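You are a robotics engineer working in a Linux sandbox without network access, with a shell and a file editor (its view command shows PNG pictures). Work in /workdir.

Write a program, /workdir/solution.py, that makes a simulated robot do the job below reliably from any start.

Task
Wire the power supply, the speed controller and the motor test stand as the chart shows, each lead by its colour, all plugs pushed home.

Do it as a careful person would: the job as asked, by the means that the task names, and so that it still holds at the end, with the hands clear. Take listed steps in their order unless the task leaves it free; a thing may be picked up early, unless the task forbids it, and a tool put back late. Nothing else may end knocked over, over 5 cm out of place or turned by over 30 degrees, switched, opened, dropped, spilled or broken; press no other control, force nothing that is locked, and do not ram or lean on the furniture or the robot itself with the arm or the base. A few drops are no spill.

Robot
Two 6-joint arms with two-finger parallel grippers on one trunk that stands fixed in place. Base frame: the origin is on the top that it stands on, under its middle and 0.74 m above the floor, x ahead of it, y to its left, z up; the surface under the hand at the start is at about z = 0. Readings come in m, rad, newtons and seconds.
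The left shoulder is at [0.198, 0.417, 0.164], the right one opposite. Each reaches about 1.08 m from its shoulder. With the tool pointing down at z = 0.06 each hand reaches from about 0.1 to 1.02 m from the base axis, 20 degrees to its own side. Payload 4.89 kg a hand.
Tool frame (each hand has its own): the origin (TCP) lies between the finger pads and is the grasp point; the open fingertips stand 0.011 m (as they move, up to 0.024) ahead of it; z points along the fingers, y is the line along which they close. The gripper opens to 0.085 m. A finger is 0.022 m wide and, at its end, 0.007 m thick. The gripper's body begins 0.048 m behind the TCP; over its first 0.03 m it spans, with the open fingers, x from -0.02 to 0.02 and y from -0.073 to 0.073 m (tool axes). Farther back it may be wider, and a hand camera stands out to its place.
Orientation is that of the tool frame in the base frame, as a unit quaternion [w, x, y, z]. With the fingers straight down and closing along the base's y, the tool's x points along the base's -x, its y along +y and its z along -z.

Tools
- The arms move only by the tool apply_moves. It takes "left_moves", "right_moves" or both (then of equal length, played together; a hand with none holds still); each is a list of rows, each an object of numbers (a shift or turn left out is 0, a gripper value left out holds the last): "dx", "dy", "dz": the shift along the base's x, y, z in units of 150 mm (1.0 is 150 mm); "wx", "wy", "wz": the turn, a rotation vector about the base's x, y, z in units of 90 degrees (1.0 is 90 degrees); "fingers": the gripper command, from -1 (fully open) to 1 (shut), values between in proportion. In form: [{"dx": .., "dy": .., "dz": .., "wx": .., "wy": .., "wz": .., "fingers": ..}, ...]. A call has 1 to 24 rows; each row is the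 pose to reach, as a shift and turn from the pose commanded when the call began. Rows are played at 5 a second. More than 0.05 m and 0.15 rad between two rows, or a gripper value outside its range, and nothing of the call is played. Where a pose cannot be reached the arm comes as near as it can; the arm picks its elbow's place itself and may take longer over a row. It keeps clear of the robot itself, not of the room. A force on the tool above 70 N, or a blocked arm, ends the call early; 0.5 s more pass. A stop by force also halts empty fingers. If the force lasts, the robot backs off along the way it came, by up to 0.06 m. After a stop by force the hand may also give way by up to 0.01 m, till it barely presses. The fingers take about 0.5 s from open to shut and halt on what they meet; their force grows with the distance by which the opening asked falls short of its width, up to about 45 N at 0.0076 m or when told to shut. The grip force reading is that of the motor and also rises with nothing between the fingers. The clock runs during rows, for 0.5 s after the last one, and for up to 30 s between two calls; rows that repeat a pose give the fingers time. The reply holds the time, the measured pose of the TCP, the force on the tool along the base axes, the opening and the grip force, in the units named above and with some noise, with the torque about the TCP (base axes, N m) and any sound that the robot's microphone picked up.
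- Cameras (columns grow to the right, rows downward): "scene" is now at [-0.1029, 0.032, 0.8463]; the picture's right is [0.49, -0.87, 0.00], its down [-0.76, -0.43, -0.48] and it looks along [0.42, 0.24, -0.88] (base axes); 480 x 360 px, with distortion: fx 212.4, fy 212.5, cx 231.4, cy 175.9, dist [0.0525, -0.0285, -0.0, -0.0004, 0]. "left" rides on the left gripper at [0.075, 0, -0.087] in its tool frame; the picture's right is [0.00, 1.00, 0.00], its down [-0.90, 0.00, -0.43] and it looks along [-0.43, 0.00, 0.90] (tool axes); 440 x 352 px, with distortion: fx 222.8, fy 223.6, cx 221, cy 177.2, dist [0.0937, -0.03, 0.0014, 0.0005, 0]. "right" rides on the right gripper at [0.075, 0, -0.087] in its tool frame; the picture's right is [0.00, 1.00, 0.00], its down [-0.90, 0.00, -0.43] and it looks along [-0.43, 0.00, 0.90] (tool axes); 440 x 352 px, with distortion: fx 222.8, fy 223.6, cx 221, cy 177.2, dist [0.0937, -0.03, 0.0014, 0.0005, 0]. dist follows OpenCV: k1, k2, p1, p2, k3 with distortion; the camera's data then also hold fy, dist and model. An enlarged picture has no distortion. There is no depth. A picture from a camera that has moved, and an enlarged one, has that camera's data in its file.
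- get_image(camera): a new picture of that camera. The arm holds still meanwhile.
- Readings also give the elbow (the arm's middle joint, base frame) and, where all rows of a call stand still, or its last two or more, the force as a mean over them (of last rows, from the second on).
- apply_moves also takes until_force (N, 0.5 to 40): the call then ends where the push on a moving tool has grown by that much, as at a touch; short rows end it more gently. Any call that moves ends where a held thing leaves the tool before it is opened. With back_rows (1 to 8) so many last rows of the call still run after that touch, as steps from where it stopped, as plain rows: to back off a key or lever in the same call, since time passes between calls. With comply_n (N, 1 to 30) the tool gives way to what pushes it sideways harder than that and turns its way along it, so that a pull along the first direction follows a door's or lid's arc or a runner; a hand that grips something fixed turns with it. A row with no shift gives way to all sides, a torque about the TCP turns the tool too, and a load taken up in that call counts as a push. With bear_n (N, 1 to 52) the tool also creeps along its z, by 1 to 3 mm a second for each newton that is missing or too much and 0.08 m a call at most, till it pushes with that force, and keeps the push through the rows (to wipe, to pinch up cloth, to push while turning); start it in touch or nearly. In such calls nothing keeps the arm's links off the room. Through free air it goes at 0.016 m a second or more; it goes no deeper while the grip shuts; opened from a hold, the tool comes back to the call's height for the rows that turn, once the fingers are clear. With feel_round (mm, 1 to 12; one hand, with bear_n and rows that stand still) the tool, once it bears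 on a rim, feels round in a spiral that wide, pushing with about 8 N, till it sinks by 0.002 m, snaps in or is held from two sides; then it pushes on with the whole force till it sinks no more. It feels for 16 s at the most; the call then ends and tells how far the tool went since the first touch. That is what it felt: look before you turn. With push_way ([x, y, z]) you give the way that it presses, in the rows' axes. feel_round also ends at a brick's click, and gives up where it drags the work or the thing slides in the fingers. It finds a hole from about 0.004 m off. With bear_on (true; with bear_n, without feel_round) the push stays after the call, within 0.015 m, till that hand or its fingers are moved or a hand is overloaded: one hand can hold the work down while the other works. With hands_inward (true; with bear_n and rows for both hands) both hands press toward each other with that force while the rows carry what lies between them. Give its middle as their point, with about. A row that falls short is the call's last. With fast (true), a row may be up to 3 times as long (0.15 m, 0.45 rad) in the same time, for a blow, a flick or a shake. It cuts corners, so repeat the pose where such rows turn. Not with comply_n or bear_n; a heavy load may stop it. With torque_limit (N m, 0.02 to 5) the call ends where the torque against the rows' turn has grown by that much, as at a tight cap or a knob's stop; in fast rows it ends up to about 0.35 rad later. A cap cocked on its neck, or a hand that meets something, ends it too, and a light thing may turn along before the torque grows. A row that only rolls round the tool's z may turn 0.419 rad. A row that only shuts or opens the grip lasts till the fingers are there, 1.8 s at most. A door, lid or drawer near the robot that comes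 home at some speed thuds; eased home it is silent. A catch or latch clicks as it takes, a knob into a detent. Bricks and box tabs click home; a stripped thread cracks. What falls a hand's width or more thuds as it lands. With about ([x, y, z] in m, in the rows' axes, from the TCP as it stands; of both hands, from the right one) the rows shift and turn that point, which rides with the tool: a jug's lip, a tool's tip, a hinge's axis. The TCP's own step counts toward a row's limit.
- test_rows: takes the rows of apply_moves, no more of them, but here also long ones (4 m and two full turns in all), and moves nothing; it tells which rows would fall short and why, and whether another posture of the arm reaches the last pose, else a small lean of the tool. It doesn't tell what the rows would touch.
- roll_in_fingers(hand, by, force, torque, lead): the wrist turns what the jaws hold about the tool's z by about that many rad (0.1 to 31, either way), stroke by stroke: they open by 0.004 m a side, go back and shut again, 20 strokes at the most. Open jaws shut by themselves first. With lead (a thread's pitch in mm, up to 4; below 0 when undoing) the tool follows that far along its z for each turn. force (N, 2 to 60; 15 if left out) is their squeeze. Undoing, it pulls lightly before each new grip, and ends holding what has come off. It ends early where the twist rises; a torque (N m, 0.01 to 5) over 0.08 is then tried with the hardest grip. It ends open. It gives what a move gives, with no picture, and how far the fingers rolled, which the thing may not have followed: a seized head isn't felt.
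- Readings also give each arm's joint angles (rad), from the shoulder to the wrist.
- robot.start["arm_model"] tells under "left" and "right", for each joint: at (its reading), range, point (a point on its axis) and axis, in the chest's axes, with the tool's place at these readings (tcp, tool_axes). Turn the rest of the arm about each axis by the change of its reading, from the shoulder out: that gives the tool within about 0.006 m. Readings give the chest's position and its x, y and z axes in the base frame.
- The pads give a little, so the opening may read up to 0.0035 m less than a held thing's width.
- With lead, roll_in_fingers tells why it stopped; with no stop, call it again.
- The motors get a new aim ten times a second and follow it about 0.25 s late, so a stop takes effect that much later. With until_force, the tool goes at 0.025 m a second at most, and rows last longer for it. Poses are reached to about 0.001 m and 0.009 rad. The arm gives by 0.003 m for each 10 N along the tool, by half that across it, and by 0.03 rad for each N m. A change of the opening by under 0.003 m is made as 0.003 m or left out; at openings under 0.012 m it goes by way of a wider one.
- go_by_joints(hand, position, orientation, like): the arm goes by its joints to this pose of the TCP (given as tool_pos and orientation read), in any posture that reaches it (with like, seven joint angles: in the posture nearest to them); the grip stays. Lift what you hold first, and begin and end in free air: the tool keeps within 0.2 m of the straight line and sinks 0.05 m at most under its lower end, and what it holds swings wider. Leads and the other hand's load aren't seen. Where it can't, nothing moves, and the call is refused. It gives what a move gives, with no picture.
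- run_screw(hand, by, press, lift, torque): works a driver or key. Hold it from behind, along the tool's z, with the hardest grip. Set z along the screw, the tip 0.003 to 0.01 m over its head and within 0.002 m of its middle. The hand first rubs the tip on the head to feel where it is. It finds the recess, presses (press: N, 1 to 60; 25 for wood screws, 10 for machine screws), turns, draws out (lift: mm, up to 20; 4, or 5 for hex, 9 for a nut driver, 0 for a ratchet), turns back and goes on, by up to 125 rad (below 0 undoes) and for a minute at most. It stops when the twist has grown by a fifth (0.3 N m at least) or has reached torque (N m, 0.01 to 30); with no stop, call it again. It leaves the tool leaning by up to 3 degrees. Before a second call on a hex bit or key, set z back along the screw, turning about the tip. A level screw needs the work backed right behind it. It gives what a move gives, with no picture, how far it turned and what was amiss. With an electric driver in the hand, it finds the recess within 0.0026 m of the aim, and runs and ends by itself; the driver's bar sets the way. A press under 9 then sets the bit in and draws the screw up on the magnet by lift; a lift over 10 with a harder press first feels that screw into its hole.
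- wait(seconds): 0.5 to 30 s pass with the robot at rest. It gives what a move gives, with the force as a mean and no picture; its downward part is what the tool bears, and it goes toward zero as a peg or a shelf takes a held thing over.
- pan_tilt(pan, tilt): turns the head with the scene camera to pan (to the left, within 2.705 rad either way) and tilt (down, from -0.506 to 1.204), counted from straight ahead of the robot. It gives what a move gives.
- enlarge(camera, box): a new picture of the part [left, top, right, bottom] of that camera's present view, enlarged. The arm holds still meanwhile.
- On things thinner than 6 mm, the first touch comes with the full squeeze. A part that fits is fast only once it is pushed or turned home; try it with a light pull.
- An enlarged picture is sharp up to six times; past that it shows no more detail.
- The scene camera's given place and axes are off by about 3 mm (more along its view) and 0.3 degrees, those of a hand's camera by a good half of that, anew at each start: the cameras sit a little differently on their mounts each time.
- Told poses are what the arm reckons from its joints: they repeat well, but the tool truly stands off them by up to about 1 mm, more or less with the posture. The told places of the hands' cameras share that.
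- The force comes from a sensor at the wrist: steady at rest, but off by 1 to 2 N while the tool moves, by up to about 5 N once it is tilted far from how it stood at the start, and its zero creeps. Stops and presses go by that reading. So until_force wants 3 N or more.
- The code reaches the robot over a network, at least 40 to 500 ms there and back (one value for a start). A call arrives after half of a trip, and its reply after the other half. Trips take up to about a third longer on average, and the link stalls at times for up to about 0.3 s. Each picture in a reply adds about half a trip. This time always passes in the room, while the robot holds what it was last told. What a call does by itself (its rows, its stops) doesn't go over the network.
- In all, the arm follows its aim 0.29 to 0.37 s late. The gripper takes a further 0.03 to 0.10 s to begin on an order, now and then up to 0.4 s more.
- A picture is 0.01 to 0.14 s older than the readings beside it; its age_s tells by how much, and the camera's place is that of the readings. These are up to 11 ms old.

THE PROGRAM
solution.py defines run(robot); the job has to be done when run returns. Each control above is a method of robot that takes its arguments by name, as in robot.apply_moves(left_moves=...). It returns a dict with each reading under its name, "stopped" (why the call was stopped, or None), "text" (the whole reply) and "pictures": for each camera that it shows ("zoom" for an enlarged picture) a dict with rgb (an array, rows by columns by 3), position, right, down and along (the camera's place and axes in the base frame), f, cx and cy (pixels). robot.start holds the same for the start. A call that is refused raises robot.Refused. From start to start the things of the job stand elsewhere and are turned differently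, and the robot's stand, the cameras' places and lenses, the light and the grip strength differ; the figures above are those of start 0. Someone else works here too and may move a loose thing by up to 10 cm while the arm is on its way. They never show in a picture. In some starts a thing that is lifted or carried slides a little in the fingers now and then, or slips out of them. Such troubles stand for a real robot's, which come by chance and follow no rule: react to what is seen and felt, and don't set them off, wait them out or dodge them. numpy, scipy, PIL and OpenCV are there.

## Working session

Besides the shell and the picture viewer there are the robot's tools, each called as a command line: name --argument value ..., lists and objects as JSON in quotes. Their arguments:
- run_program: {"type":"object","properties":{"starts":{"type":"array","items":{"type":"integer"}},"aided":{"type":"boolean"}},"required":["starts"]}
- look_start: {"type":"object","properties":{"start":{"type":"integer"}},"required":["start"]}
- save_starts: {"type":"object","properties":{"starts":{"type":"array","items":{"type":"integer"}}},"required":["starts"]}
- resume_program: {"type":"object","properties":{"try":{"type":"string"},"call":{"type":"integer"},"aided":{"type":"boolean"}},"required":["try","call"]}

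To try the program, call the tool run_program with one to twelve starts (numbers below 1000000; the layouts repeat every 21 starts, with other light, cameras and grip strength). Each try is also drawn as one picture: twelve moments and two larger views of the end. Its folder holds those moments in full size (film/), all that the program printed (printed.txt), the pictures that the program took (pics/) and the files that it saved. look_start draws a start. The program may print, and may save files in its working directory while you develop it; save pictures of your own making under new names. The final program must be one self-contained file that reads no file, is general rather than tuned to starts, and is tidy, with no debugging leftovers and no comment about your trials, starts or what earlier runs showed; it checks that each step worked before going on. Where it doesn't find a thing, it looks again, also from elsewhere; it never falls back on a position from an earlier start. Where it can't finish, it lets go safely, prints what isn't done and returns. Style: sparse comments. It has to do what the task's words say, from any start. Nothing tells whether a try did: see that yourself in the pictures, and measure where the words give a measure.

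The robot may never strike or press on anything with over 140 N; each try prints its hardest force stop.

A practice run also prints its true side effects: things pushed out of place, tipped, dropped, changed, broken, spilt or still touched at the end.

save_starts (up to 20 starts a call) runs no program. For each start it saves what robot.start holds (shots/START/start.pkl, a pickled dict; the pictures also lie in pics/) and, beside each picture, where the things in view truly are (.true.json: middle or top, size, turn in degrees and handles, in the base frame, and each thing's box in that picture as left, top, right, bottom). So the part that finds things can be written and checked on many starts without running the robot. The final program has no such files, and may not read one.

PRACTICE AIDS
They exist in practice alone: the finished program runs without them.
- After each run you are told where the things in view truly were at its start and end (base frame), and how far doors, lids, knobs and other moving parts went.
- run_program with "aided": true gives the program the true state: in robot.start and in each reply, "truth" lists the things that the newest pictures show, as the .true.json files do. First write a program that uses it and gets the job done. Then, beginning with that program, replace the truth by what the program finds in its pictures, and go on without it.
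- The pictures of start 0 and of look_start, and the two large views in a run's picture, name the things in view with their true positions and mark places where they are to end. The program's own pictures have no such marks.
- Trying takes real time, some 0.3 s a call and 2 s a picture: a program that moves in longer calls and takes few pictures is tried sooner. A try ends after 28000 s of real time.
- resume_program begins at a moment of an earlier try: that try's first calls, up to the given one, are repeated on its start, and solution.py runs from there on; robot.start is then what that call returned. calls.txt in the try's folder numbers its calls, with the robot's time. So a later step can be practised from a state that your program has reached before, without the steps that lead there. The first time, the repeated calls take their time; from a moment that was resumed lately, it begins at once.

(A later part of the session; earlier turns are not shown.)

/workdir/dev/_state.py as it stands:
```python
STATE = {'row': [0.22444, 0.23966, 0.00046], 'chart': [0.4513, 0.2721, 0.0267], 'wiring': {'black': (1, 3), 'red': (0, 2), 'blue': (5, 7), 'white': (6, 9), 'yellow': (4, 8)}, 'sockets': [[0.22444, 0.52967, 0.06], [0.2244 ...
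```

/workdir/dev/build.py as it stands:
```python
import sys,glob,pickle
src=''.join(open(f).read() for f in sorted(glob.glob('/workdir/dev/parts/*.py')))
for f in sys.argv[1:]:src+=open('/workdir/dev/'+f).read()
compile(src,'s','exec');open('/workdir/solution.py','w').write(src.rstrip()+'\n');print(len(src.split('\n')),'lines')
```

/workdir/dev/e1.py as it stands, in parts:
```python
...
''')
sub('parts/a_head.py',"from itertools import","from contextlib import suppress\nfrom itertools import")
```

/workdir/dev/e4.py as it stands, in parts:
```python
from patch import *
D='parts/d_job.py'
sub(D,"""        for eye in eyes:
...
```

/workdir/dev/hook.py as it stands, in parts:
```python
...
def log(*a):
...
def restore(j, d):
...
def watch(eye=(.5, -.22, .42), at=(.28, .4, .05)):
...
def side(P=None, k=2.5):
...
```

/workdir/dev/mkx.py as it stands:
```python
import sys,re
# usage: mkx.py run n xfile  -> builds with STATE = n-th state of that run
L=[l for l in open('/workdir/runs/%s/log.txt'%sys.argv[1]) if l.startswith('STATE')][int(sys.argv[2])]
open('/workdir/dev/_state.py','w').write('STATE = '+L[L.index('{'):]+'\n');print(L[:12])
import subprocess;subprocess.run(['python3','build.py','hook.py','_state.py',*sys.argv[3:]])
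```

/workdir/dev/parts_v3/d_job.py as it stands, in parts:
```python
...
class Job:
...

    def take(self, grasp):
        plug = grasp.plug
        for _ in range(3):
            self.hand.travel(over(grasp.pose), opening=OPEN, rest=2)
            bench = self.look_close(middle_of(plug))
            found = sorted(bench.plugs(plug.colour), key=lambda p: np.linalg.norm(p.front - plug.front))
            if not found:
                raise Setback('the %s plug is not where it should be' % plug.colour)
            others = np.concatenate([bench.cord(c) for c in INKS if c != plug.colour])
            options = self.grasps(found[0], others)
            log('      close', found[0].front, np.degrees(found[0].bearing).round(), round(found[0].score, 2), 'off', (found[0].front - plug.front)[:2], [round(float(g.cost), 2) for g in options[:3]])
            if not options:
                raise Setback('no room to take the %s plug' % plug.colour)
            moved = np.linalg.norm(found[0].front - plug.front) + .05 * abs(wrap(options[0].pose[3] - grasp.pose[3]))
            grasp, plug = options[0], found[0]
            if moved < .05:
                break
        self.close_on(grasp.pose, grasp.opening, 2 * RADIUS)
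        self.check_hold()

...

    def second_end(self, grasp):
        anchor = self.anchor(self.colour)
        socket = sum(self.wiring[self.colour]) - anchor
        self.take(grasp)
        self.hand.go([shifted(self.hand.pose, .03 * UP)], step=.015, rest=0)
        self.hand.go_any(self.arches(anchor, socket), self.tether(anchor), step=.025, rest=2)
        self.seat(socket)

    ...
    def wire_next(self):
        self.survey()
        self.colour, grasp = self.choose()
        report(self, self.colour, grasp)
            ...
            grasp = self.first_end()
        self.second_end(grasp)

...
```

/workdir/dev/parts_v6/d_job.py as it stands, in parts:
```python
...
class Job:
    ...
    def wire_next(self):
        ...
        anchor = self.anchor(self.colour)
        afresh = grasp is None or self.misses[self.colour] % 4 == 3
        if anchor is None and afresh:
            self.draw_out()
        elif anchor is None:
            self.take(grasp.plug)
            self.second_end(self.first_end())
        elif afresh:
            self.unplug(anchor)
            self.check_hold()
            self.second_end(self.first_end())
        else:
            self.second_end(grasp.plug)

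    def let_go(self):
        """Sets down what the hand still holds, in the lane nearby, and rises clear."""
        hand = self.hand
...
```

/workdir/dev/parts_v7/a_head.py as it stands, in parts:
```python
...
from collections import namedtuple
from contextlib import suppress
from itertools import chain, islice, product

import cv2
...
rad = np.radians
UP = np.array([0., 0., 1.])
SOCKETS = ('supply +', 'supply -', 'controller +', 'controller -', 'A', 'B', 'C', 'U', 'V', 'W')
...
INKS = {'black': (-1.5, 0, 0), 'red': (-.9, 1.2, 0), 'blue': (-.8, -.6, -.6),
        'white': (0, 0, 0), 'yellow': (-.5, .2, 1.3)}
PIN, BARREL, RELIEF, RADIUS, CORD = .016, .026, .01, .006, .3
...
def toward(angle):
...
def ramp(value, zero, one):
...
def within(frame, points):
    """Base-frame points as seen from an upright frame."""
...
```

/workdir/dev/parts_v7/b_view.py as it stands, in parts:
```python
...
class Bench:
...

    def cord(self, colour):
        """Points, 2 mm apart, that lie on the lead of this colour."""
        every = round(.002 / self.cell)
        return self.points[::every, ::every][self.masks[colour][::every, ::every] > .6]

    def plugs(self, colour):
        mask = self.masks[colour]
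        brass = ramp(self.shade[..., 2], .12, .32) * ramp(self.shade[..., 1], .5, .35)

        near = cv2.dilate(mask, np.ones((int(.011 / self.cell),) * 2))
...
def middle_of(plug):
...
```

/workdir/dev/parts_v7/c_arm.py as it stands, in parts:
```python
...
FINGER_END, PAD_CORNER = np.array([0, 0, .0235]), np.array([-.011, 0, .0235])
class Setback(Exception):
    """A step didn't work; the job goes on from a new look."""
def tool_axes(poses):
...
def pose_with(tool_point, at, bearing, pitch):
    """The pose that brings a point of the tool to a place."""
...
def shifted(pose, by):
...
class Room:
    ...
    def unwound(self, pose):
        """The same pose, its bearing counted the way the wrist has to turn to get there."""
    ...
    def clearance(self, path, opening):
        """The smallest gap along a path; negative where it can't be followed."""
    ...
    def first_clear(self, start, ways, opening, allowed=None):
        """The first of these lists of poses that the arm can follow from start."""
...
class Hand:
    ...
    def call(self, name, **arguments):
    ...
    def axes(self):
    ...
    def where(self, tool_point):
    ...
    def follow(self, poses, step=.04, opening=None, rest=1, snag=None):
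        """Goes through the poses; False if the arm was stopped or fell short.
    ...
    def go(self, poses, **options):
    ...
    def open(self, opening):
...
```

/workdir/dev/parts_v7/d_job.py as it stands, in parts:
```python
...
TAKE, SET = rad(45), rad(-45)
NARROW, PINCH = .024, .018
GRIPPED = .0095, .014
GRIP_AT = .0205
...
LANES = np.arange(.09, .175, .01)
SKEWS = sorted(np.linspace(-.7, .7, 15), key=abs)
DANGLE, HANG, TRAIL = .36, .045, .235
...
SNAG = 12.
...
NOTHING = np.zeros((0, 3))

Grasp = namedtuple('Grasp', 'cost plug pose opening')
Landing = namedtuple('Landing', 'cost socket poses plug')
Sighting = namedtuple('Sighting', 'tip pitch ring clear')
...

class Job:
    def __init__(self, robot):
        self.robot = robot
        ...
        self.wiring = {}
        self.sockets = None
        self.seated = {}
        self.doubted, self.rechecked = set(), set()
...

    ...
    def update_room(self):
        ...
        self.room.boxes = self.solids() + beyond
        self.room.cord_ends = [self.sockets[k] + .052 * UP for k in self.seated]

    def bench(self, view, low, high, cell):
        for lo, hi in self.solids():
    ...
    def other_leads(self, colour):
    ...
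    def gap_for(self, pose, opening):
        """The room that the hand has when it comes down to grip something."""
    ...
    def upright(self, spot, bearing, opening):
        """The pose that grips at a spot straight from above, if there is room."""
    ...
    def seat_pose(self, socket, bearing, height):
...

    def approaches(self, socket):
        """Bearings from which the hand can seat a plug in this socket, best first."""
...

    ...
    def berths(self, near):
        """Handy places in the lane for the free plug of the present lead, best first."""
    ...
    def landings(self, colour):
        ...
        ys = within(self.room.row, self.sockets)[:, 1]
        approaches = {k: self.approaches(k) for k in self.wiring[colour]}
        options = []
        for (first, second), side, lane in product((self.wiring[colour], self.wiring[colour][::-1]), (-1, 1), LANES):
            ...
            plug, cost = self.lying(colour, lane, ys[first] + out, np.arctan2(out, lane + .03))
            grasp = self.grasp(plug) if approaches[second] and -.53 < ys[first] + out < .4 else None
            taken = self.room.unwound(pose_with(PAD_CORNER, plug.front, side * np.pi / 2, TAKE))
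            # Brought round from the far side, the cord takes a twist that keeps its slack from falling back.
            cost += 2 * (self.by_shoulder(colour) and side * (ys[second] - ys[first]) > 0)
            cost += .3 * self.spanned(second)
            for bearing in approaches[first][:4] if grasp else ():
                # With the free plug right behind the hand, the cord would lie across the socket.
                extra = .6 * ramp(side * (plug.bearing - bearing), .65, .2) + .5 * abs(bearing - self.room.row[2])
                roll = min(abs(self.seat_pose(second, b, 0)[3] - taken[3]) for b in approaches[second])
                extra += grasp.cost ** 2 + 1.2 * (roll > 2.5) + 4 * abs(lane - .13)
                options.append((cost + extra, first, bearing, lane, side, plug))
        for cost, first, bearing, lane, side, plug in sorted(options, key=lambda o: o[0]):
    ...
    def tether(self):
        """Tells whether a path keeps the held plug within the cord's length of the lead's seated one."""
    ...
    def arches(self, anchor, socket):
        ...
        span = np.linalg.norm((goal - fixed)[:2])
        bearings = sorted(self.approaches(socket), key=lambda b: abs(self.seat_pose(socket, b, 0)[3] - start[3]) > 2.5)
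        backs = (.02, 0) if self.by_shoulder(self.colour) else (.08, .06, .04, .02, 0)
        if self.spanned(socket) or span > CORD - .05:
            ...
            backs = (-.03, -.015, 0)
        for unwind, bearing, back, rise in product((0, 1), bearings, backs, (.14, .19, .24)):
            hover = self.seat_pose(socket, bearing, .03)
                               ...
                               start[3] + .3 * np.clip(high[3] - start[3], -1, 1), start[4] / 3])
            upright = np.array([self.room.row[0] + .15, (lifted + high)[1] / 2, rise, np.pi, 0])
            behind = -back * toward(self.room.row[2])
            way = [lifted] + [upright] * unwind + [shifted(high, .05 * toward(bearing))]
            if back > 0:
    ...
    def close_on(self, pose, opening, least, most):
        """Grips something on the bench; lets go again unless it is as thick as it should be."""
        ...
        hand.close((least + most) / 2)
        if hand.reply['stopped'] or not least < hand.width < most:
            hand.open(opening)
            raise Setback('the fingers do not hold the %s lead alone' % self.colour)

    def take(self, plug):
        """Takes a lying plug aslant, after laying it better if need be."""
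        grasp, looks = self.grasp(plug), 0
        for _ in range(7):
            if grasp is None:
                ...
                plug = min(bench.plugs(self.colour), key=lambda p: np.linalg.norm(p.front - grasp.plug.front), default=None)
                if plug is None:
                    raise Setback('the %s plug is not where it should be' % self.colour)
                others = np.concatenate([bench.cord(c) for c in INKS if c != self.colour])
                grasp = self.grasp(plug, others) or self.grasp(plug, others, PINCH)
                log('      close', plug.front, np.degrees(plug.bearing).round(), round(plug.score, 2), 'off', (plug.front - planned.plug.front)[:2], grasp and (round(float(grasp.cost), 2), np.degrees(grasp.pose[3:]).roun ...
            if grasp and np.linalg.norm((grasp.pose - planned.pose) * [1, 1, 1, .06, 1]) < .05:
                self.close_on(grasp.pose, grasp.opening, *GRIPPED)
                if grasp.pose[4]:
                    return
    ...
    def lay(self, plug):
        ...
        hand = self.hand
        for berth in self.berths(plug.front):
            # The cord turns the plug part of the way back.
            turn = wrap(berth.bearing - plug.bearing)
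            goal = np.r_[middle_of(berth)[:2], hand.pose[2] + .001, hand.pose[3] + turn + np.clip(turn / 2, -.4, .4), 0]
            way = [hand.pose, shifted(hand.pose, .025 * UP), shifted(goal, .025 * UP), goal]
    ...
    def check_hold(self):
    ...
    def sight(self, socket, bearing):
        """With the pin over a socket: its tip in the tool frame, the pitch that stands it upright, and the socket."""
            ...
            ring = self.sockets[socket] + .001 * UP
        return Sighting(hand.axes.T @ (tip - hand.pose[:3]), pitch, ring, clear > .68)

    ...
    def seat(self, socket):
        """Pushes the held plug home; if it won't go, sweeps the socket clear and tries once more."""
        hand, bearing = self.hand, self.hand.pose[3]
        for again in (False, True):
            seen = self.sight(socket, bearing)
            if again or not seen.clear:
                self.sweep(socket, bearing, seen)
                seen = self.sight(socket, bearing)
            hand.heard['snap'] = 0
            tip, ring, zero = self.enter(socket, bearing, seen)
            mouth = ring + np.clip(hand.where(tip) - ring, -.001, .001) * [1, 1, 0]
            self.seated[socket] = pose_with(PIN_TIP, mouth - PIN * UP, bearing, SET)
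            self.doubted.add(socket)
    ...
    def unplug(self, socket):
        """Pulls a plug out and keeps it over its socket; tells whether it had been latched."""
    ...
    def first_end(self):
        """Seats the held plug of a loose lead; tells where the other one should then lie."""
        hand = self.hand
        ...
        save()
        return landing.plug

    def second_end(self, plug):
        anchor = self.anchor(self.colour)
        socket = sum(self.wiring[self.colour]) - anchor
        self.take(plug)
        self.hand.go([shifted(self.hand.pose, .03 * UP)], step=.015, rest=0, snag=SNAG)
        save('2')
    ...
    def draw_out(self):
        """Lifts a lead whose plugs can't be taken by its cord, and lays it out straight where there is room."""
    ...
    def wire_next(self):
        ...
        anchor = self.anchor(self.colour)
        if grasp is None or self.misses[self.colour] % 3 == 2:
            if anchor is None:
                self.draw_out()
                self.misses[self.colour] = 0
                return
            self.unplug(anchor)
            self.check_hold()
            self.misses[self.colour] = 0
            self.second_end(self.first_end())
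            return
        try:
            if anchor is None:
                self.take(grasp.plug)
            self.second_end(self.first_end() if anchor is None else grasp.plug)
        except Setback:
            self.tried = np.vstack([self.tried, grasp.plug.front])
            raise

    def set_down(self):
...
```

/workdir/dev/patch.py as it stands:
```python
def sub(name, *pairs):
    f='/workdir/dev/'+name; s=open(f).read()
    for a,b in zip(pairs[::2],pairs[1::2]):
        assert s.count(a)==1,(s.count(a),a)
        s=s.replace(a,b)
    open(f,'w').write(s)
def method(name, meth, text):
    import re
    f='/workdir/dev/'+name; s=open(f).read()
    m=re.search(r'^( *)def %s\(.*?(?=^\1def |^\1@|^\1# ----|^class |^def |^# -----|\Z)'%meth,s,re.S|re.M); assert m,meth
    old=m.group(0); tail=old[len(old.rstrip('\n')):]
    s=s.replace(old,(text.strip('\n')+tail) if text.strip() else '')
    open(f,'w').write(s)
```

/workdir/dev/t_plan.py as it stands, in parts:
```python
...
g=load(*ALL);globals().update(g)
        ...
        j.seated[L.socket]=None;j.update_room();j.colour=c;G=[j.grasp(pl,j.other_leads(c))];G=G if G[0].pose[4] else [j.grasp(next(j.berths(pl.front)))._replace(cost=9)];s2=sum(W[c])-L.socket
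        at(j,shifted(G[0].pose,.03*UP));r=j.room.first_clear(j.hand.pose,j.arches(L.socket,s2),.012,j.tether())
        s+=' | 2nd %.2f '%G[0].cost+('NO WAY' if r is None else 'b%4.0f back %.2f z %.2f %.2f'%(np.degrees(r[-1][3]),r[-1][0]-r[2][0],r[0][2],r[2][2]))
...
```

View /workdir/dev/m1.png

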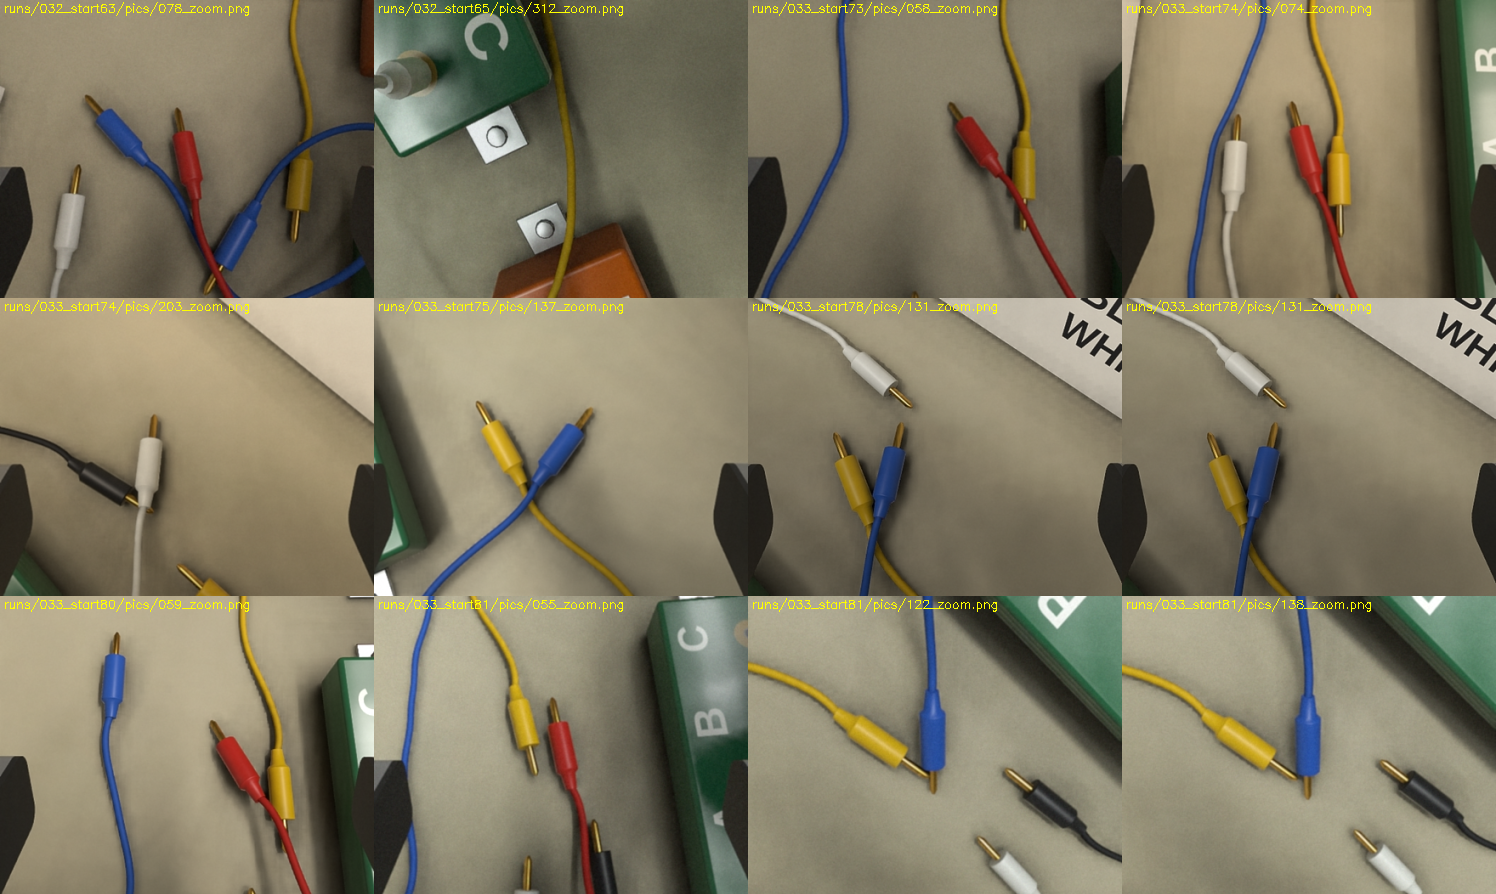

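```bash
cd /workdir/dev; for a in "033_start73 47" "033_start74 60" "033_start74 170" "033_start75 111" "033_start81 45" "033_start81 113" "032_start63 63"; do set -- $a; grep "^ *$2 close_on" ../runs/$1/log.txt | cut -c1-120; done
cat > e5.py <<'E'
from patch import *
V,D='parts/b_view.py','parts/d_job.py'
method(V,'cord','''
    def cord(self, colour):
        """Points, 2 mm apart, on top of the lead of this colour."""
        every = round(.002 / self.cell)
        mask = np.uint8(self.masks[colour] > .6)
        thick = cv2.morphologyEx(mask, cv2.MORPH_OPEN, cv2.getStructuringElement(cv2.MORPH_ELLIPSE, (4 * every + 1,) * 2))
        tops = np.dstack([self.points[..., :2], np.where(thick, 2 * RADIUS, .004)])
        return tops[::every, ::every][mask[::every, ::every] > 0]
''')
sub(D,'''class Job:
''','''def crowding(others, spot, pose, opening):
    """How badly other leads would be in the way of fingers that grip at a spot."""
    along, across, top = np.abs(within((*spot[:2], pose[3]), others)).T
    underside = along if pose[4] else np.where(along < .012, .002, 1)
    met = np.sort(np.r_[np.zeros(4), (top - underside)[across < opening / 2 + .007]])[-4:]
    return 150 * met.mean() + .2 * min(1, ((along < .03) & (across < .021)).sum() / 20)


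class Job:
''',
"Grasp = namedtuple('Grasp', 'cost plug pose opening')","Grasp = namedtuple('Grasp', 'cost plug spot pose opening')",
'''        self.room.cord_ends = [self.sockets[k] + .052 * UP for k in self.seated]
''','''        self.room.cord_ends = [self.sockets[k] + .052 * UP for k in self.seated]
        self.approaches = cache(self.find_approaches)
''',
"    def approaches(self, socket):","    def find_approaches(self, socket):",
"        self.sockets = None\n","        self.sockets = self.approaches = None\n")
sub('parts/a_head.py',"from contextlib import suppress\n","from contextlib import suppress\nfrom functools import cache\n","chain, islice, product","chain, cycle, islice, product")
method(D,'grasp','''
    def untangled(self, pose, anchor, socket):
        """The approaches to a lead's second socket that don't wind its cord round the fingers on the way from a pose."""
        away = self.sockets[anchor] - pose[:3]
        cord = np.arctan2(away[1], away[0]) % (2 * np.pi)
        return [bearing for bearing in self.approaches(socket)
                if (pose[3] - cord) * np.sign(self.seat_pose(socket, bearing, 0)[3] - cord) > .4]

    def grasp(self, plug, others=NOTHING, openings=(NARROW,), anchor=None):
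        """The best way to take a lying plug: aslant, ready for a socket, or else upright, to lay it better."""
        anchor = self.anchor(plug.colour) if anchor is None else anchor
        holds = [(abs(skew), GRIP_AT, skew, TAKE) for skew in SKEWS]
        holds += [(.9 + 10 * abs(back - BARREL / 2), back, 0, 0) for back in (.013, .003, .023)]
        options = []
        for (cost, back, skew, pitch), least in product(holds, openings):
            spot = (plug.front - back * toward(plug.bearing)) * [1, 1, 0] + (.0005 if pitch else .002) * UP
            pose, opening = pose_with(PAD_CORNER, spot, plug.bearing + skew, pitch), least + .02 * skew ** 2
            cost += crowding(others, spot, pose, opening) + 50 * (NARROW - least)
            cost += 1.2 * (np.linalg.norm(self.tried - [*spot[:2], pitch], axis=1) < .008).sum()
            options.append(Grasp(cost, plug, spot, pose, opening))
        best = None
        for option in sorted(options, key=lambda g: g.cost):
            if best and option.cost >= best.cost:
                break
            if option.pose[4]:
                pose = self.room.unwound(option.pose)
                winds = anchor is not None and not self.untangled(pose, anchor, sum(self.wiring[plug.colour]) - anchor)
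                gap = -1 if winds else self.gap_for(pose, option.opening)
            else:
                pose = self.upright(option.spot, plug.bearing, option.opening)
                gap = -1 if pose is None else 1
            cost = option.cost + .3 * ramp(gap, .012, .003)
            if gap > .003 and not (best and cost >= best.cost):
                best = option._replace(cost=cost, pose=pose)
        return best
''')
sub(D,'''        approaches = {k: self.approaches(k) for k in self.wiring[colour]}
''','',
'''            grasp = self.grasp(plug) if approaches[second] and -.53 < ys[first] + out < .4 else None
            taken = self.room.unwound(pose_with(PAD_CORNER, plug.front, side * np.pi / 2, TAKE))
''','''            grasp = self.grasp(plug, anchor=first) if self.approaches(second) and -.53 < ys[first] + out < .4 else None
''',
"for bearing in approaches[first][:4] if grasp else ():","for bearing in self.approaches(first)[:4] if grasp else ():",
'''                roll = min(abs(self.seat_pose(second, b, 0)[3] - taken[3]) for b in approaches[second])
                extra += grasp.cost ** 2 + 1.2 * (roll > 2.5) + 4 * abs(lane - .13)
''','''                extra += grasp.cost ** 2 + 1.2 * (grasp.pose[4] == 0) + 4 * abs(lane - .13)
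''',
'''        bearings = sorted(self.approaches(socket), key=lambda b: abs(self.seat_pose(socket, b, 0)[3] - start[3]) > 2.5)
''','',
"for unwind, bearing, back, rise in product((0, 1), bearings, backs, (.14, .19, .24)):","for bearing, back, rise in product(self.untangled(start, anchor, socket), backs, (.14, .19, .24)):",
'''            upright = np.array([self.room.row[0] + .15, (lifted + high)[1] / 2, rise, np.pi, 0])
''','',
"way = [lifted] + [upright] * unwind + [shifted(high, .05 * toward(bearing))]","way = [lifted, shifted(high, .05 * toward(bearing))]")
sub(D,"SKEWS = sorted(np.linspace(-.7, .7, 15), key=abs)","SKEWS = np.linspace(-.7, .7, 15)",
'''        if hand.reply['stopped'] or not least < hand.width < most:
            hand.open(opening)
''','''        if hand.reply['stopped'] or hand.pose[2] > pose[2] + .003 or not least < hand.width < most:
            hand.open(opening)
''',
'''                if plug is None:
                    raise Setback('the %s plug is not where it should be' % self.colour)
''','''                if plug is None:
                    self.shun(grasp)
                    raise Setback('the %s plug is not where it should be' % self.colour)
''',
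"grasp = self.grasp(plug, others) or self.grasp(plug, others, PINCH)","grasp = self.grasp(plug, others, (NARROW, PINCH))",
'''                self.close_on(grasp.pose, grasp.opening, *GRIPPED)
''','''                self.shun(grasp)
                self.close_on(grasp.pose, grasp.opening, *GRIPPED)
''',
'''    def take(self, plug):
        """Takes a lying plug aslant, after laying it better if need be."""
        grasp, looks = self.grasp(plug), 0
''','''    def shun(self, grasp):
        """Notes a grip as tried, so that another is preferred if the plug is still there afterwards."""
        self.tried = np.vstack([self.tried, [*grasp.spot[:2], grasp.pose[4]]])

    def take(self, plug):
        """Takes a lying plug aslant, after laying it better if need be."""
        grasp, looks = self.grasp(plug, self.other_leads(self.colour)), 0
''',
'''        for berth in self.berths(plug.front):
''','''        back = (plug.front - hand.pose[:3]) @ toward(plug.bearing)
        for berth in self.berths(plug.front):
''',
"goal = np.r_[middle_of(berth)[:2], hand.pose[2] + .001, hand.pose[3] + turn + np.clip(turn / 2, -.4, .4), 0]",
"""spot = berth.front - back * toward(berth.bearing)
            goal = np.r_[spot[:2], hand.pose[2] + .001, hand.pose[3] + turn + np.clip(turn / 2, -.4, .4), 0]""",
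'''        if grasp is None or self.misses[self.colour] % 3 == 2:
            if anchor is None:
                self.draw_out()
                self.misses[self.colour] = 0
                return
            self.unplug(anchor)
            self.check_hold()
            self.misses[self.colour] = 0
            self.second_end(self.first_end())
            return
        try:
            if anchor is None:
                self.take(grasp.plug)
            self.second_end(self.first_end() if anchor is None else grasp.plug)
        except Setback:
            self.tried = np.vstack([self.tried, grasp.plug.front])
            raise
''','''        afresh = grasp is None or self.misses[self.colour] % 4 == 3
        if afresh and anchor is None:
            self.draw_out()
            self.misses[self.colour] = 0
        elif afresh:
            self.unplug(anchor)
            self.check_hold()
            self.misses[self.colour] = 0
            self.second_end(self.first_end())
        elif anchor is None:
            self.take(grasp.plug)
            self.second_end(self.first_end())
        else:
            self.second_end(grasp.plug)
''',
"return Sighting(hand.axes.T @ (tip - hand.pose[:3]), pitch, ring, clear > .68)","return Sighting(hand.axes.T @ (tip - hand.pose[:3]), pitch, ring, clear > .7)",
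'''        hand, bearing = self.hand, self.hand.pose[3]
        for again in (False, True):
            seen = self.sight(socket, bearing)
            if again or not seen.clear:
                self.sweep(socket, bearing, seen)
                seen = self.sight(socket, bearing)
''','''        hand, bearing = self.hand, self.hand.pose[3]
        strokes = cycle(rad([180, 270, 0, 90]))
        for again in (False, True):
            seen = self.sight(socket, bearing)
            for count in range(4):
                if seen.clear and (count or not again):
                    break
                self.sweep(socket, bearing, seen, toward(self.room.row[2] + next(strokes)))
                seen = self.sight(socket, bearing)
''')
method(D,'sweep','''
    def sweep(self, socket, bearing, seen, stroke):
        """Draws the pin low across a socket, which pushes cords off it."""
        hand, hover = self.hand, self.seat_pose(socket, bearing, .014)
        ways = ([pose_with(seen.tip, seen.ring + x * stroke + z * UP, bearing, seen.pitch)
                 for x, z in ((0, rise), (-start, rise), (-start, .002), (end, .002), (end, .004))] + [hover]
                for end, start, rise in product((.034, .024, .014), (.02, .012), (.05, .014)))
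        poses = self.room.first_clear(hand.pose, ways, hand.width, self.tether())
        log('SWEEP', SOCKETS[socket], stroke, poses and (poses[3] - poses[2])[:3])
        if poses and not hand.follow(poses, step=.012, rest=2, snag=SNAG):
            hand.go([hover], step=.012, rest=2, snag=SNAG)
''')
E
python3 e5.py; sed -i 's/j.room.first_clear(j.hand.pose,j.arches/j.room.first_clear(j.hand.pose,j.arches/' t_plan.py; time python3 t_plan.py > tp_new.txt 2>&1; cp -r parts parts_tmp; cp parts_v7/* parts/; python3 t_plan.py > tp_old.txt 2>&1; cp parts_tmp/* parts/; rm -r parts_tmp; diff <(sed 's/ [0-9.]*s$//' tp_old.txt) <(sed 's/ [0-9.]*s$//' tp_new.txt) | head -120; grep -c "NO " tp_old.txt tp_new.txt
```

```text
 47 close_on<take mv5 40s t123.4 p[0.3384 0.225  0.0265] 268/45 j6 0.99 F[2.5 0.6 4.1] T[-0.33 -0.1   0.14] w0.0120 g37 
 60 close_on<take mv5 13s t129.5 p[0.3459 0.2452 0.0277] 273/45 j6 0.97 F[ 3.   2.6 15.9] T[-0.3   0.06 -0.05] w0.0122 g
170 close_on<take mv5 20s t435.0 p[0.3333 0.309  0.0275] 51/46 j6 -1.82 F[ 2.4  0.7 11. ] T[0.21 0.1  0.17] w0.0116 g25 
111 close_on<take mv5 12s t301.4 p[0.3424 0.0212 0.0287] 63/45 j6 -0.90 F[ 1.2  1.7 13.5] T[ 0.28 -0.11  0.02] w0.0123 g
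 45 close_on<take mv5 22s t111.4 p[0.3276 0.2998 0.0251] 266/45 j6 0.66 F[-1.  -0.2 -0.1] T[-0.06 -0.1   0.11] w0.0121 g
113 close_on<take mv5 26s t312.1 p[0.3314 0.292  0.0301] 220/-0 j6 0.68 F[-0.9 -0.5 13.2] T[ 0.02 -0.11  0.  ] w0.0121 g
 63 close_on<take mv5 17s t137.7 p[0.3607 0.3202 0.0275] 279/45 j6 0.80 F[ 3.4  0.6 11.9] T[-0.06 -0.44  0.27] w0.0115 g
9c9
< black  grasp 0.05 way 3 | controller - b 350 land 1.09 [ 0.14 -0.13]  -48 turn  297/-45 | 2nd 0.72 b 360 back -0.03 z 0.14 0.24
---
> black  grasp 0.05 way 3 | controller - b 350 land 1.09 [ 0.14 -0.13]  -48 turn  297/-45 | 2nd 0.70 b 360 back -0.03 z 0.14 0.24
14,16c14,15
< red    grasp 0.20 way 3 | controller + b 350 land 1.13 [ 0.12 -0.1 ]  -53 turn  297/-30 | 2nd 1.40 b 360 back 0.02 z 0.14 0.24
< black  grasp 0.40 way 3 | controller - b 340 land 1.47 [ 0.13 -0.14]  -51 turn  296/-30 | 2nd 1.30 b 360 back -0.03 z 0.14 0.24
< blue   grasp 0.00 way 3 | B            b   0 land 0.38 [0.13 0.14]   51 turn   62/-15 | 2nd 0.43 b   0 back 0.08 z 0.14 0.24
---
> black  grasp 0.40 way 3 | controller - b 340 land 1.36 [ 0.13 -0.14]  -51 turn  296/-30 | 2nd 1.58 b 360 back 0.02 z 0.14 0.24
> blue   grasp 0.00 way 3 | B            b   0 land 0.38 [0.13 0.14]   51 turn   62/-15 | 2nd 0.39 b   0 back 0.08 z 0.14 0.24
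18c17,18
< yellow grasp 0.05 way 3 | V            b   0 land 0.09 [ 0.14 -0.09]   48 turn   31/-45 | 2nd 0.22 b  10 back -0.03 z 0.14 0.14
---
> yellow grasp 0.05 way 3 | V            b   0 land 0.11 [ 0.14 -0.09]   48 turn   31/-45 | 2nd 0.22 b  10 back -0.03 z 0.14 0.14
> red    grasp 0.00 way 3 | controller + b 350 land 0.58 [ 0.13 -0.1 ]  -51 turn  297/-30 | 2nd 0.70 b 360 back 0.02 z 0.14 0.24
20,23c20,21
< blue   grasp 0.09 way 3 | U            b   0 land 0.20 [ 0.13 -0.03]   51 turn   19/-45 | 2nd 0.30 b   0 back 0.08 z 0.14 0.24
< red    grasp 0.30 way 3 | controller + b  10 land 0.29 [ 0.15 -0.08]  -45 turn   10/-45 | 2nd 0.47 b 360 back 0.02 z 0.14 0.24
< black  grasp 0.40 way 3 | controller - b   0 land 0.87 [ 0.16 -0.12]  -42 turn    0/-30 | 2nd 0.70 b 360 back -0.03 z 0.14 0.24
< white  grasp 0.00 way 3 | C            b   0 land 0.09 [0.14 0.09]   48 turn   50/-45 | 2nd 0.22 b  30 back 0.04 z 0.14 0.21
---
> blue   grasp 0.03 way 3 | U            b   0 land 0.20 [ 0.13 -0.03]   51 turn   19/-45 | 2nd 0.30 b   0 back 0.08 z 0.14 0.24
> white  grasp 0.09 way 3 | C            b   0 land 0.25 [0.17 0.06]   39 turn   37/-30 | 2nd 0.25 b  30 back 0.04 z 0.14 0.21
24a23,24
> red    grasp 0.30 way 3 | controller + b  10 land 0.22 [ 0.14 -0.09]  -48 turn   10/-45 | 2nd 0.37 b 360 back 0.02 z 0.14 0.24
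> black  grasp 0.40 way 3 | controller - b   0 land 0.66 [ 0.13 -0.14]  -51 turn    0/-45 | 2nd 0.60 b 360 back -0.03 z 0.14 0.24
26,27c26,27
< red    grasp 0.08 way 3 | supply +     b 360 land 0.53 [0.15 0.11]  -45 turn  360/-30 | 2nd 0.74 b 360 back 0.08 z 0.14 0.26
< black  grasp 0.26 way 3 | supply -     b 360 land 0.40 [0.13 0.04]  -51 turn  348/-45 | 2nd 0.53 b 360 back 0.08 z 0.14 0.26
---
> red    grasp 0.08 way 3 | supply +     b 360 land 0.53 [0.15 0.11]  -45 turn  360/-30 | 2nd 1.03 b 360 back 0.08 z 0.14 0.26
> black  grasp 0.26 way 3 | supply -     b 360 land 0.40 [0.13 0.04]  -51 turn  348/-45 | 2nd 0.59 b 360 back 0.08 z 0.14 0.26
29c29
< white  grasp 0.07 way 3 | C            b 350 land 0.60 [0.13 0.1 ]   51 turn  350/-45 | 2nd 0.72 b  30 back 0.08 z 0.14 0.19
---
> white  grasp 0.07 way 3 | C            b 350 land 0.60 [0.13 0.1 ]   51 turn  350/-45 | 2nd 0.73 b  30 back 0.08 z 0.14 0.19
33,34c33,34
< blue   grasp 0.22 way 3 | U            b  10 land 0.66 [ 0.17 -0.39]  -39 turn   10/-45 | 2nd 0.70 b 350 back 0.06 z 0.14 0.24
< white  grasp 0.09 way 3 | C            b 330 land 0.68 [0.17 0.06]   39 turn  330/-45 | 2nd 0.50 b  30 back 0.08 z 0.14 0.19
---
> blue   grasp 0.49 way 3 | U            b  10 land 0.66 [ 0.17 -0.39]  -39 turn   10/-45 | 2nd 0.70 b 350 back 0.06 z 0.14 0.24
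> white  grasp 0.03 way 3 | C            b 330 land 0.68 [0.17 0.06]   39 turn  330/-45 | 2nd 0.50 b  30 back 0.08 z 0.14 0.19
41c41
< black  grasp 0.68 way 3 | controller - b 360 land 0.80 [ 0.13 -0.14]  -51 turn  310/-15 | 2nd 0.70 b 360 back -0.03 z 0.14 0.24
---
> black  grasp 0.69 way 3 | controller - b 360 land 0.80 [ 0.13 -0.14]  -51 turn  310/-15 | 2nd 0.70 b 360 back -0.03 z 0.14 0.24
45c45
< blue   grasp 0.21 way 3 | B            b 350 land 0.73 [0.12 0.15]   53 turn  350/-45 | 2nd 0.70 b   0 back 0.08 z 0.14 0.24
---
> blue   grasp 0.37 way 3 | B            b 350 land 0.73 [0.12 0.15]   53 turn  350/-45 | 2nd 0.70 b   0 back 0.08 z 0.14 0.24
47c47
< black  grasp 0.68 way 3 | controller - b 360 land 0.75 [ 0.14 -0.13]  -48 turn  310/-30 | 2nd 0.62 b 360 back -0.03 z 0.14 0.24
---
> black  grasp 0.69 way 3 | controller - b 360 land 0.75 [ 0.14 -0.13]  -48 turn  310/-30 | 2nd 0.62 b 360 back -0.03 z 0.14 0.24
51c51
< red    grasp 0.35 way 3 | controller + b 360 land 0.51 [ 0.16 -0.07]  -42 turn  335/-15 | 2nd 0.48 b 360 back 0.08 z 0.14 0.23
---
> red    grasp 0.30 way 3 | controller + b 360 land 0.51 [ 0.16 -0.07]  -42 turn  335/-15 | 2nd 0.47 b 360 back 0.08 z 0.14 0.23
63,64c63,64
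< black  grasp 0.30 way 3 | controller - b  30 land 1.01 [ 0.13 -0.14]  -51 turn   30/-45 | 2nd 0.60 b 360 back -0.03 z 0.14 0.24
< blue   grasp 0.00 way 3 | U            b   0 land 0.14 [ 0.15 -0.05]   45 turn   37/-45 | 2nd 0.20 b   0 back 0.08 z 0.14 0.24
---
> blue   grasp 0.10 way 3 | U            b   0 land 0.14 [ 0.15 -0.05]   45 turn   37/-45 | 2nd 0.20 b   0 back 0.08 z 0.14 0.24
> black  grasp 0.30 way 3 | controller - b  30 land 0.98 [ 0.14 -0.13]  -48 turn   30/-45 | 2nd 0.60 b 360 back -0.03 z 0.14 0.24
68,69c68,69
< red    grasp 0.00 way 3 | controller + b   0 land 0.60 [ 0.17 -0.06]  -39 turn    0/-30 | 2nd 1.27 b 350 back 0.06 z 0.14 0.24
< blue   grasp 0.45 way 3 | B            b   0 land 0.22 [0.17 0.11]   39 turn   25/-30 | 2nd 0.20 b   0 back 0.02 z 0.14 0.24
---
> red    grasp 0.00 way 3 | controller + b   0 land 0.60 [ 0.17 -0.06]  -39 turn    0/-30 | 2nd 1.65 b 350 back 0.06 z 0.14 0.24
> blue   grasp 0.64 way 3 | B            b   0 land 0.22 [0.17 0.11]   39 turn   25/-30 | 2nd 0.20 b   0 back 0.02 z 0.14 0.24
tp_old.txt:0
tp_new.txt:0
real	1m50.104s
user	1m49.502s
sys	0m0.108s
```

```bash
cd /workdir/dev; cat > e6.py <<'E'
from patch import *
D='parts/d_job.py'
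sub(D,"(.9 + 10 * abs(back","(1.2 + 10 * abs(back",
'''    def take(self, plug):
        """Takes a lying plug aslant, after laying it better if need be."""
        grasp, looks = self.grasp(plug, self.other_leads(self.colour)), 0
''','''    def take(self, grasp):
        """Takes a lying plug aslant, after laying it better if need be."""
        looks = 0
''',
'''tells where the other one should then lie."""''','''tells how to take the other one where it should then lie."""''',
"        return landing.plug\n","        return self.grasp(landing.plug)\n",
"def second_end(self, plug):","def second_end(self, grasp):",
"        self.take(plug)\n","        self.take(grasp)\n",
"self.take(grasp.plug)","self.take(grasp)","self.second_end(grasp.plug)","self.second_end(grasp)")
E
python3 e6.py; cat > x10.py <<'E'
def run(robot):
    j=Job(robot);restore(j,STATE);j.cords={c:NOTHING for c in INKS}
    h=j.hand;h.opening=NARROW;h.whole=h.call('get_image',camera='left')['pictures']['left']
    watch(eye=(.43,.22,.2),at=(.25,.58,.1))
    P=(.25,.58,.12)
    p=h.pose
    side(P,3.5)
    for k in (.03,.06,.075):
        h.follow([shifted(p,-k*h.axes[:,2])],step=.01,until_force=8.)
        side(P,3.5);h.call('get_image',camera='left')
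E
python3 mkx.py 033_start78 15 x10.py
```

```text
1471 lines
STATE2 228 {
```

resume_program --try "033_start78" --call 239

```text
start 78: the program crashed; ended at 779 s after 3 calls; force stops 0; side effects: red lead is still touched; black lead is still touched; picture: runs/034_start78/film.png
truly, at the start (base frame, m): red test lead middle [0.394, 0.055, 0.003]; red banana plug middle [0.356, 0.225, 0.006], turned 14.0 degrees; red banana plug middle [0.432, -0.115, 0.006], turned 16.0 degrees; black test lead middle [0.316, 0.581, 0.003]; black banana plug middle [0.328, 0.755, 0.006], turned -3.0 degrees; black banana plug middle [0.303, 0.408, 0.006], turned -2.0 degrees; yellow test lead middle [0.316, 0.128, 0.003]; yellow banana plug middle [0.312, 0.302, 0.006], turned 2.0 degrees; yellow banana plug middle [0.32, -0.046, 0.006], turned 177.0 degrees; blue test lead middle [0.404, 0.263, 0.003]; blue banana plug middle [0.406, 0.437, 0.006], turned 1.0 degrees; blue banana plug middle [0.404, 0.089, 0.006], turned 2.0 degrees; white test lead middle [0.387, 0.497, 0.003]; white banana plug middle [0.389, 0.671, 0.006], turned 1.0 degrees; white banana plug middle [0.386, 0.323, 0.006], turned 2.0 degrees; wiring chart middle [0.548, 0.291, 0.133], turned -85.0 degrees
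truly, at the end (base frame, m): red test lead middle [0.223, 0.521, 0.1]; red banana plug middle [0.225, 0.44, 0.046], turned -178.0 degrees; red banana plug middle [0.225, 0.63, 0.07], turned -113.0 degrees; black test lead middle [0.256, 0.511, 0.089]; black banana plug middle [0.225, 0.395, 0.046], turned 179.0 degrees; black banana plug middle [0.225, 0.58, 0.07], turned -10.0 degrees; yellow test lead middle [0.309, 0.123, 0.003]; yellow banana plug middle [0.328, 0.296, 0.006], turned -10.0 degrees; blue test lead middle [0.184, 0.183, 0.096]; blue banana plug middle [0.225, 0.285, 0.046], turned 93.0 degrees; white test lead middle [0.206, 0.14, 0.098]; white banana plug middle [0.225, 0.24, 0.046], turned 10.0 degrees; wiring chart middle [0.548, 0.291, 0.133], turned -85.0 degrees; retract box middle [0.255, 0.905, 0.016], turned -90.0 degrees; receiver box middle [0.205, 1.02, 0.012], turned -90.0 degrees; wheel box middle [0.295, 1.02, 0.015], turned -90.0 degrees
Traceback (most recent call last):
  File "solution.py", line 1469, in run
    h.follow([shifted(p,-k*h.axes[:,2])],step=.01,until_force=8.)
    ~~~~~~~~^^^^^^^^^^^^^^^^^^^^^^^^^^^^^^^^^^^^^^^^^^^^^^^^^^^^^
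TypeError: Hand.follow() got an unexpected keyword argument 'until_force'
```

```bash
cd /workdir/dev; sed -i 's/until_force=8\./snag=8./' x10.py; sed -i 's/(.03,.06,.075)/(.03,.055)/' x10.py; python3 mkx.py 033_start78 15 x10.py
```

```text
1471 lines
STATE2 228 {
```

resume_program --try "033_start78" --call 239

```text
start 78: the program ran to its end; ended at 787 s after 9 calls; force stops 0; side effects: black lead is still touched; picture: runs/035_start78/film.png
truly, at the start (base frame, m): red test lead middle [0.394, 0.055, 0.003]; red banana plug middle [0.356, 0.225, 0.006], turned 14.0 degrees; red banana plug middle [0.432, -0.115, 0.006], turned 16.0 degrees; black test lead middle [0.316, 0.581, 0.003]; black banana plug middle [0.328, 0.755, 0.006], turned -3.0 degrees; black banana plug middle [0.303, 0.408, 0.006], turned -2.0 degrees; yellow test lead middle [0.316, 0.128, 0.003]; yellow banana plug middle [0.312, 0.302, 0.006], turned 2.0 degrees; yellow banana plug middle [0.32, -0.046, 0.006], turned 177.0 degrees; blue test lead middle [0.404, 0.263, 0.003]; blue banana plug middle [0.406, 0.437, 0.006], turned 1.0 degrees; blue banana plug middle [0.404, 0.089, 0.006], turned 2.0 degrees; white test lead middle [0.387, 0.497, 0.003]; white banana plug middle [0.389, 0.671, 0.006], turned 1.0 degrees; white banana plug middle [0.386, 0.323, 0.006], turned 2.0 degrees; wiring chart middle [0.548, 0.291, 0.133], turned -85.0 degrees
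truly, at the end (base frame, m): red test lead middle [0.224, 0.522, 0.101]; red banana plug middle [0.225, 0.44, 0.046], turned -178.0 degrees; red banana plug middle [0.225, 0.63, 0.07], turned -113.0 degrees; black test lead middle [0.264, 0.511, 0.101]; black banana plug middle [0.225, 0.395, 0.046], turned 179.0 degrees; black banana plug middle [0.225, 0.58, 0.07], turned -10.0 degrees; yellow test lead middle [0.309, 0.123, 0.003]; yellow banana plug middle [0.328, 0.296, 0.006], turned -10.0 degrees; blue test lead middle [0.184, 0.183, 0.096]; blue banana plug middle [0.225, 0.285, 0.046], turned 93.0 degrees; white test lead middle [0.206, 0.14, 0.098]; white banana plug middle [0.225, 0.24, 0.046], turned 10.0 degrees; wiring chart middle [0.548, 0.291, 0.133], turned -85.0 degrees; retract box middle [0.255, 0.905, 0.016], turned -90.0 degrees
```

```bash
cd /workdir/dev; cut -c1-170 ../runs/035_start78/log.txt; ls ../runs/035_start78/pics; python3 mont.py m1.png 3 1.1 $(ls ../runs/035_start78/pics/*zoom.png) $(ls ../runs/035_start78/pics/*left.png | tail -3)
```

```text
  1 run get_image 4s 
  2 run mv0 32s t777.5 p[0.2452 0.5806 0.0931] 360/-46 j6 2.56 F[-0.3 -1.6  3.1] T[ 0.2  -0.35 -0.12] w0.0236 g0 stopped in row 20 (right hand): the arm was blocked; the 
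  3 side
  4 run mv4 13s t780.9 p[0.267  0.5803 0.1137] 360/-46 j6 2.59 F[-0.3 -1.   2.6] T[ 0.12 -0.31 -0.09] w0.0236 g0  the right forearm leant on something, up to 19 N hardest
  5 side
  6 run get_image 3s 
  7 run mv4 10s t784.8 p[0.2839 0.5811 0.1307] 360/-46 j6 2.62 F[-1.6 -1.4  2.5] T[ 0.12 -0.29 -0.1 ] w0.0236 g0  the right forearm leant on something, up to 18 N hardest
  8 side
  9 run get_image 3s 
288_left.json
288_left.png
290_zoom.json
290_zoom.png
292_zoom.json
292_zoom.png
293_left.json
293_left.png
295_zoom.json
295_zoom.png
296_left.json
296_left.png
```

View /workdir/dev/m1.png

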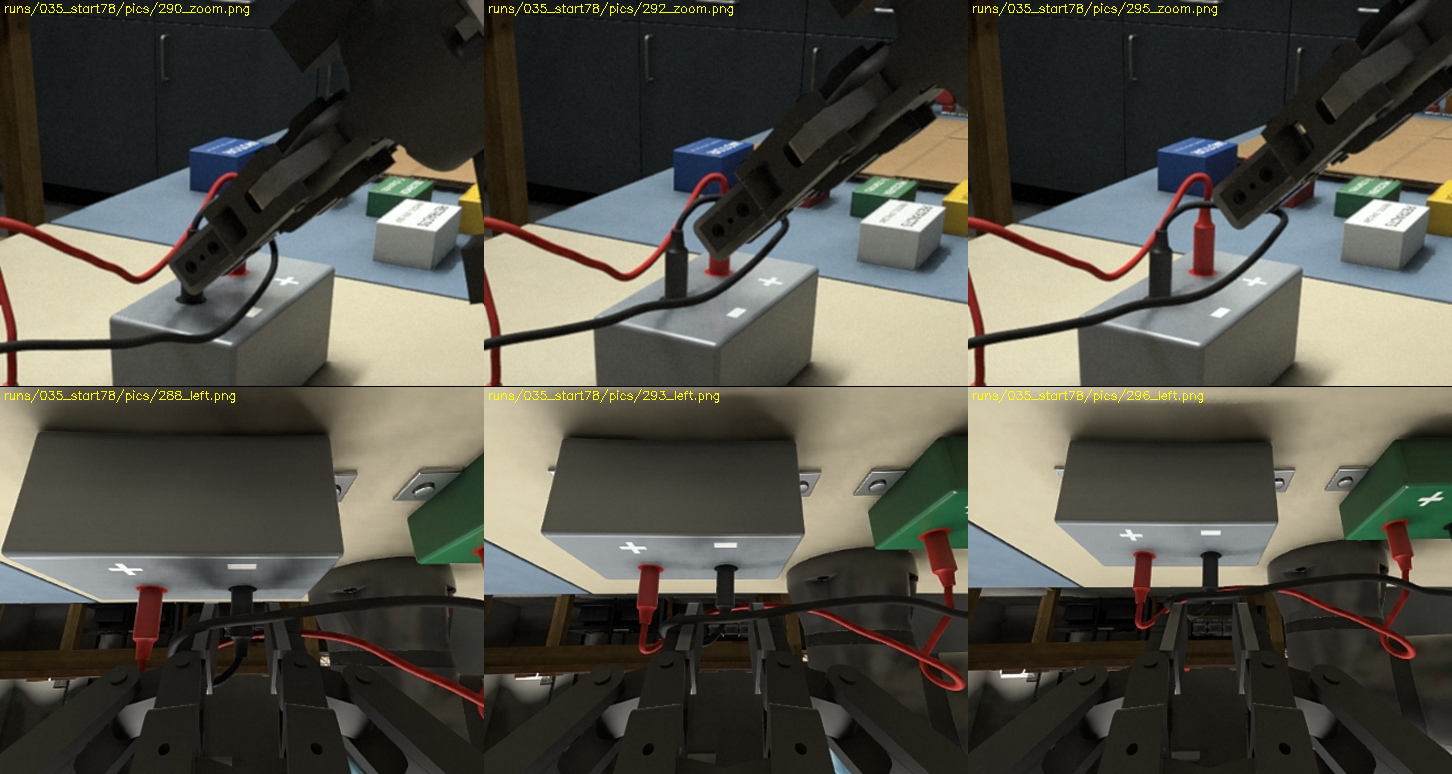

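```bash
cd /workdir/dev; cat > x10.py <<'E'
def run(robot):
    j=Job(robot);restore(j,STATE);j.cords={c:NOTHING for c in INKS}
    h=j.hand;h.opening=NARROW;h.whole=h.call('get_image',camera='left')['pictures']['left']
    watch(eye=(.43,.2,.23),at=(.25,.58,.1))
    P=(.27,.58,.12)
    p=h.pose
    h.follow([shifted(p,-.045*h.axes[:,2])],step=.02,snag=8.)
    side(P,3.5)
    q=pose_with(FINGER_END,h.where(FINGER_END),p[3],rad(-75))
    log(j.room.clearance(q[None],NARROW))
    h.follow([q],step=.02,snag=8.)
    side(P,3.5)
    for k in (.02,.04,.07):
        ok=h.follow([shifted(q,-k*tool_axes(q)[:,2])],step=.02,snag=8.)
        side(P,3.5)
E
python3 mkx.py 033_start78 15 x10.py
```

```text
1476 lines
STATE2 228 {
```

resume_program --try "033_start78" --call 239

```text
start 78: the program ran to its end; ended at 794 s after 12 calls; force stops 0; side effects: none; picture: runs/036_start78/film.png
truly, at the start (base frame, m): red test lead middle [0.394, 0.055, 0.003]; red banana plug middle [0.356, 0.225, 0.006], turned 14.0 degrees; red banana plug middle [0.432, -0.115, 0.006], turned 16.0 degrees; black test lead middle [0.316, 0.581, 0.003]; black banana plug middle [0.328, 0.755, 0.006], turned -3.0 degrees; black banana plug middle [0.303, 0.408, 0.006], turned -2.0 degrees; yellow test lead middle [0.316, 0.128, 0.003]; yellow banana plug middle [0.312, 0.302, 0.006], turned 2.0 degrees; yellow banana plug middle [0.32, -0.046, 0.006], turned 177.0 degrees; blue test lead middle [0.404, 0.263, 0.003]; blue banana plug middle [0.406, 0.437, 0.006], turned 1.0 degrees; blue banana plug middle [0.404, 0.089, 0.006], turned 2.0 degrees; white test lead middle [0.387, 0.497, 0.003]; white banana plug middle [0.389, 0.671, 0.006], turned 1.0 degrees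; white banana plug middle [0.386, 0.323, 0.006], turned 2.0 degrees; wiring chart middle [0.548, 0.291, 0.133], turned -85.0 degrees
truly, at the end (base frame, m): red test lead middle [0.223, 0.522, 0.101]; red banana plug middle [0.225, 0.44, 0.046], turned -178.0 degrees; red banana plug middle [0.225, 0.63, 0.07], turned -113.0 degrees; black test lead middle [0.261, 0.511, 0.096]; black banana plug middle [0.225, 0.395, 0.046], turned 179.0 degrees; black banana plug middle [0.225, 0.58, 0.07], turned -12.0 degrees; yellow test lead middle [0.309, 0.123, 0.003]; yellow banana plug middle [0.328, 0.296, 0.006], turned -10.0 degrees; blue test lead middle [0.184, 0.183, 0.096]; blue banana plug middle [0.225, 0.285, 0.046], turned 93.0 degrees; white test lead middle [0.206, 0.14, 0.098]; white banana plug middle [0.225, 0.24, 0.046], turned 10.0 degrees; wiring chart middle [0.548, 0.291, 0.133], turned -85.0 degrees; retract box middle [0.255, 0.905, 0.016], turned -90.0 degrees
```

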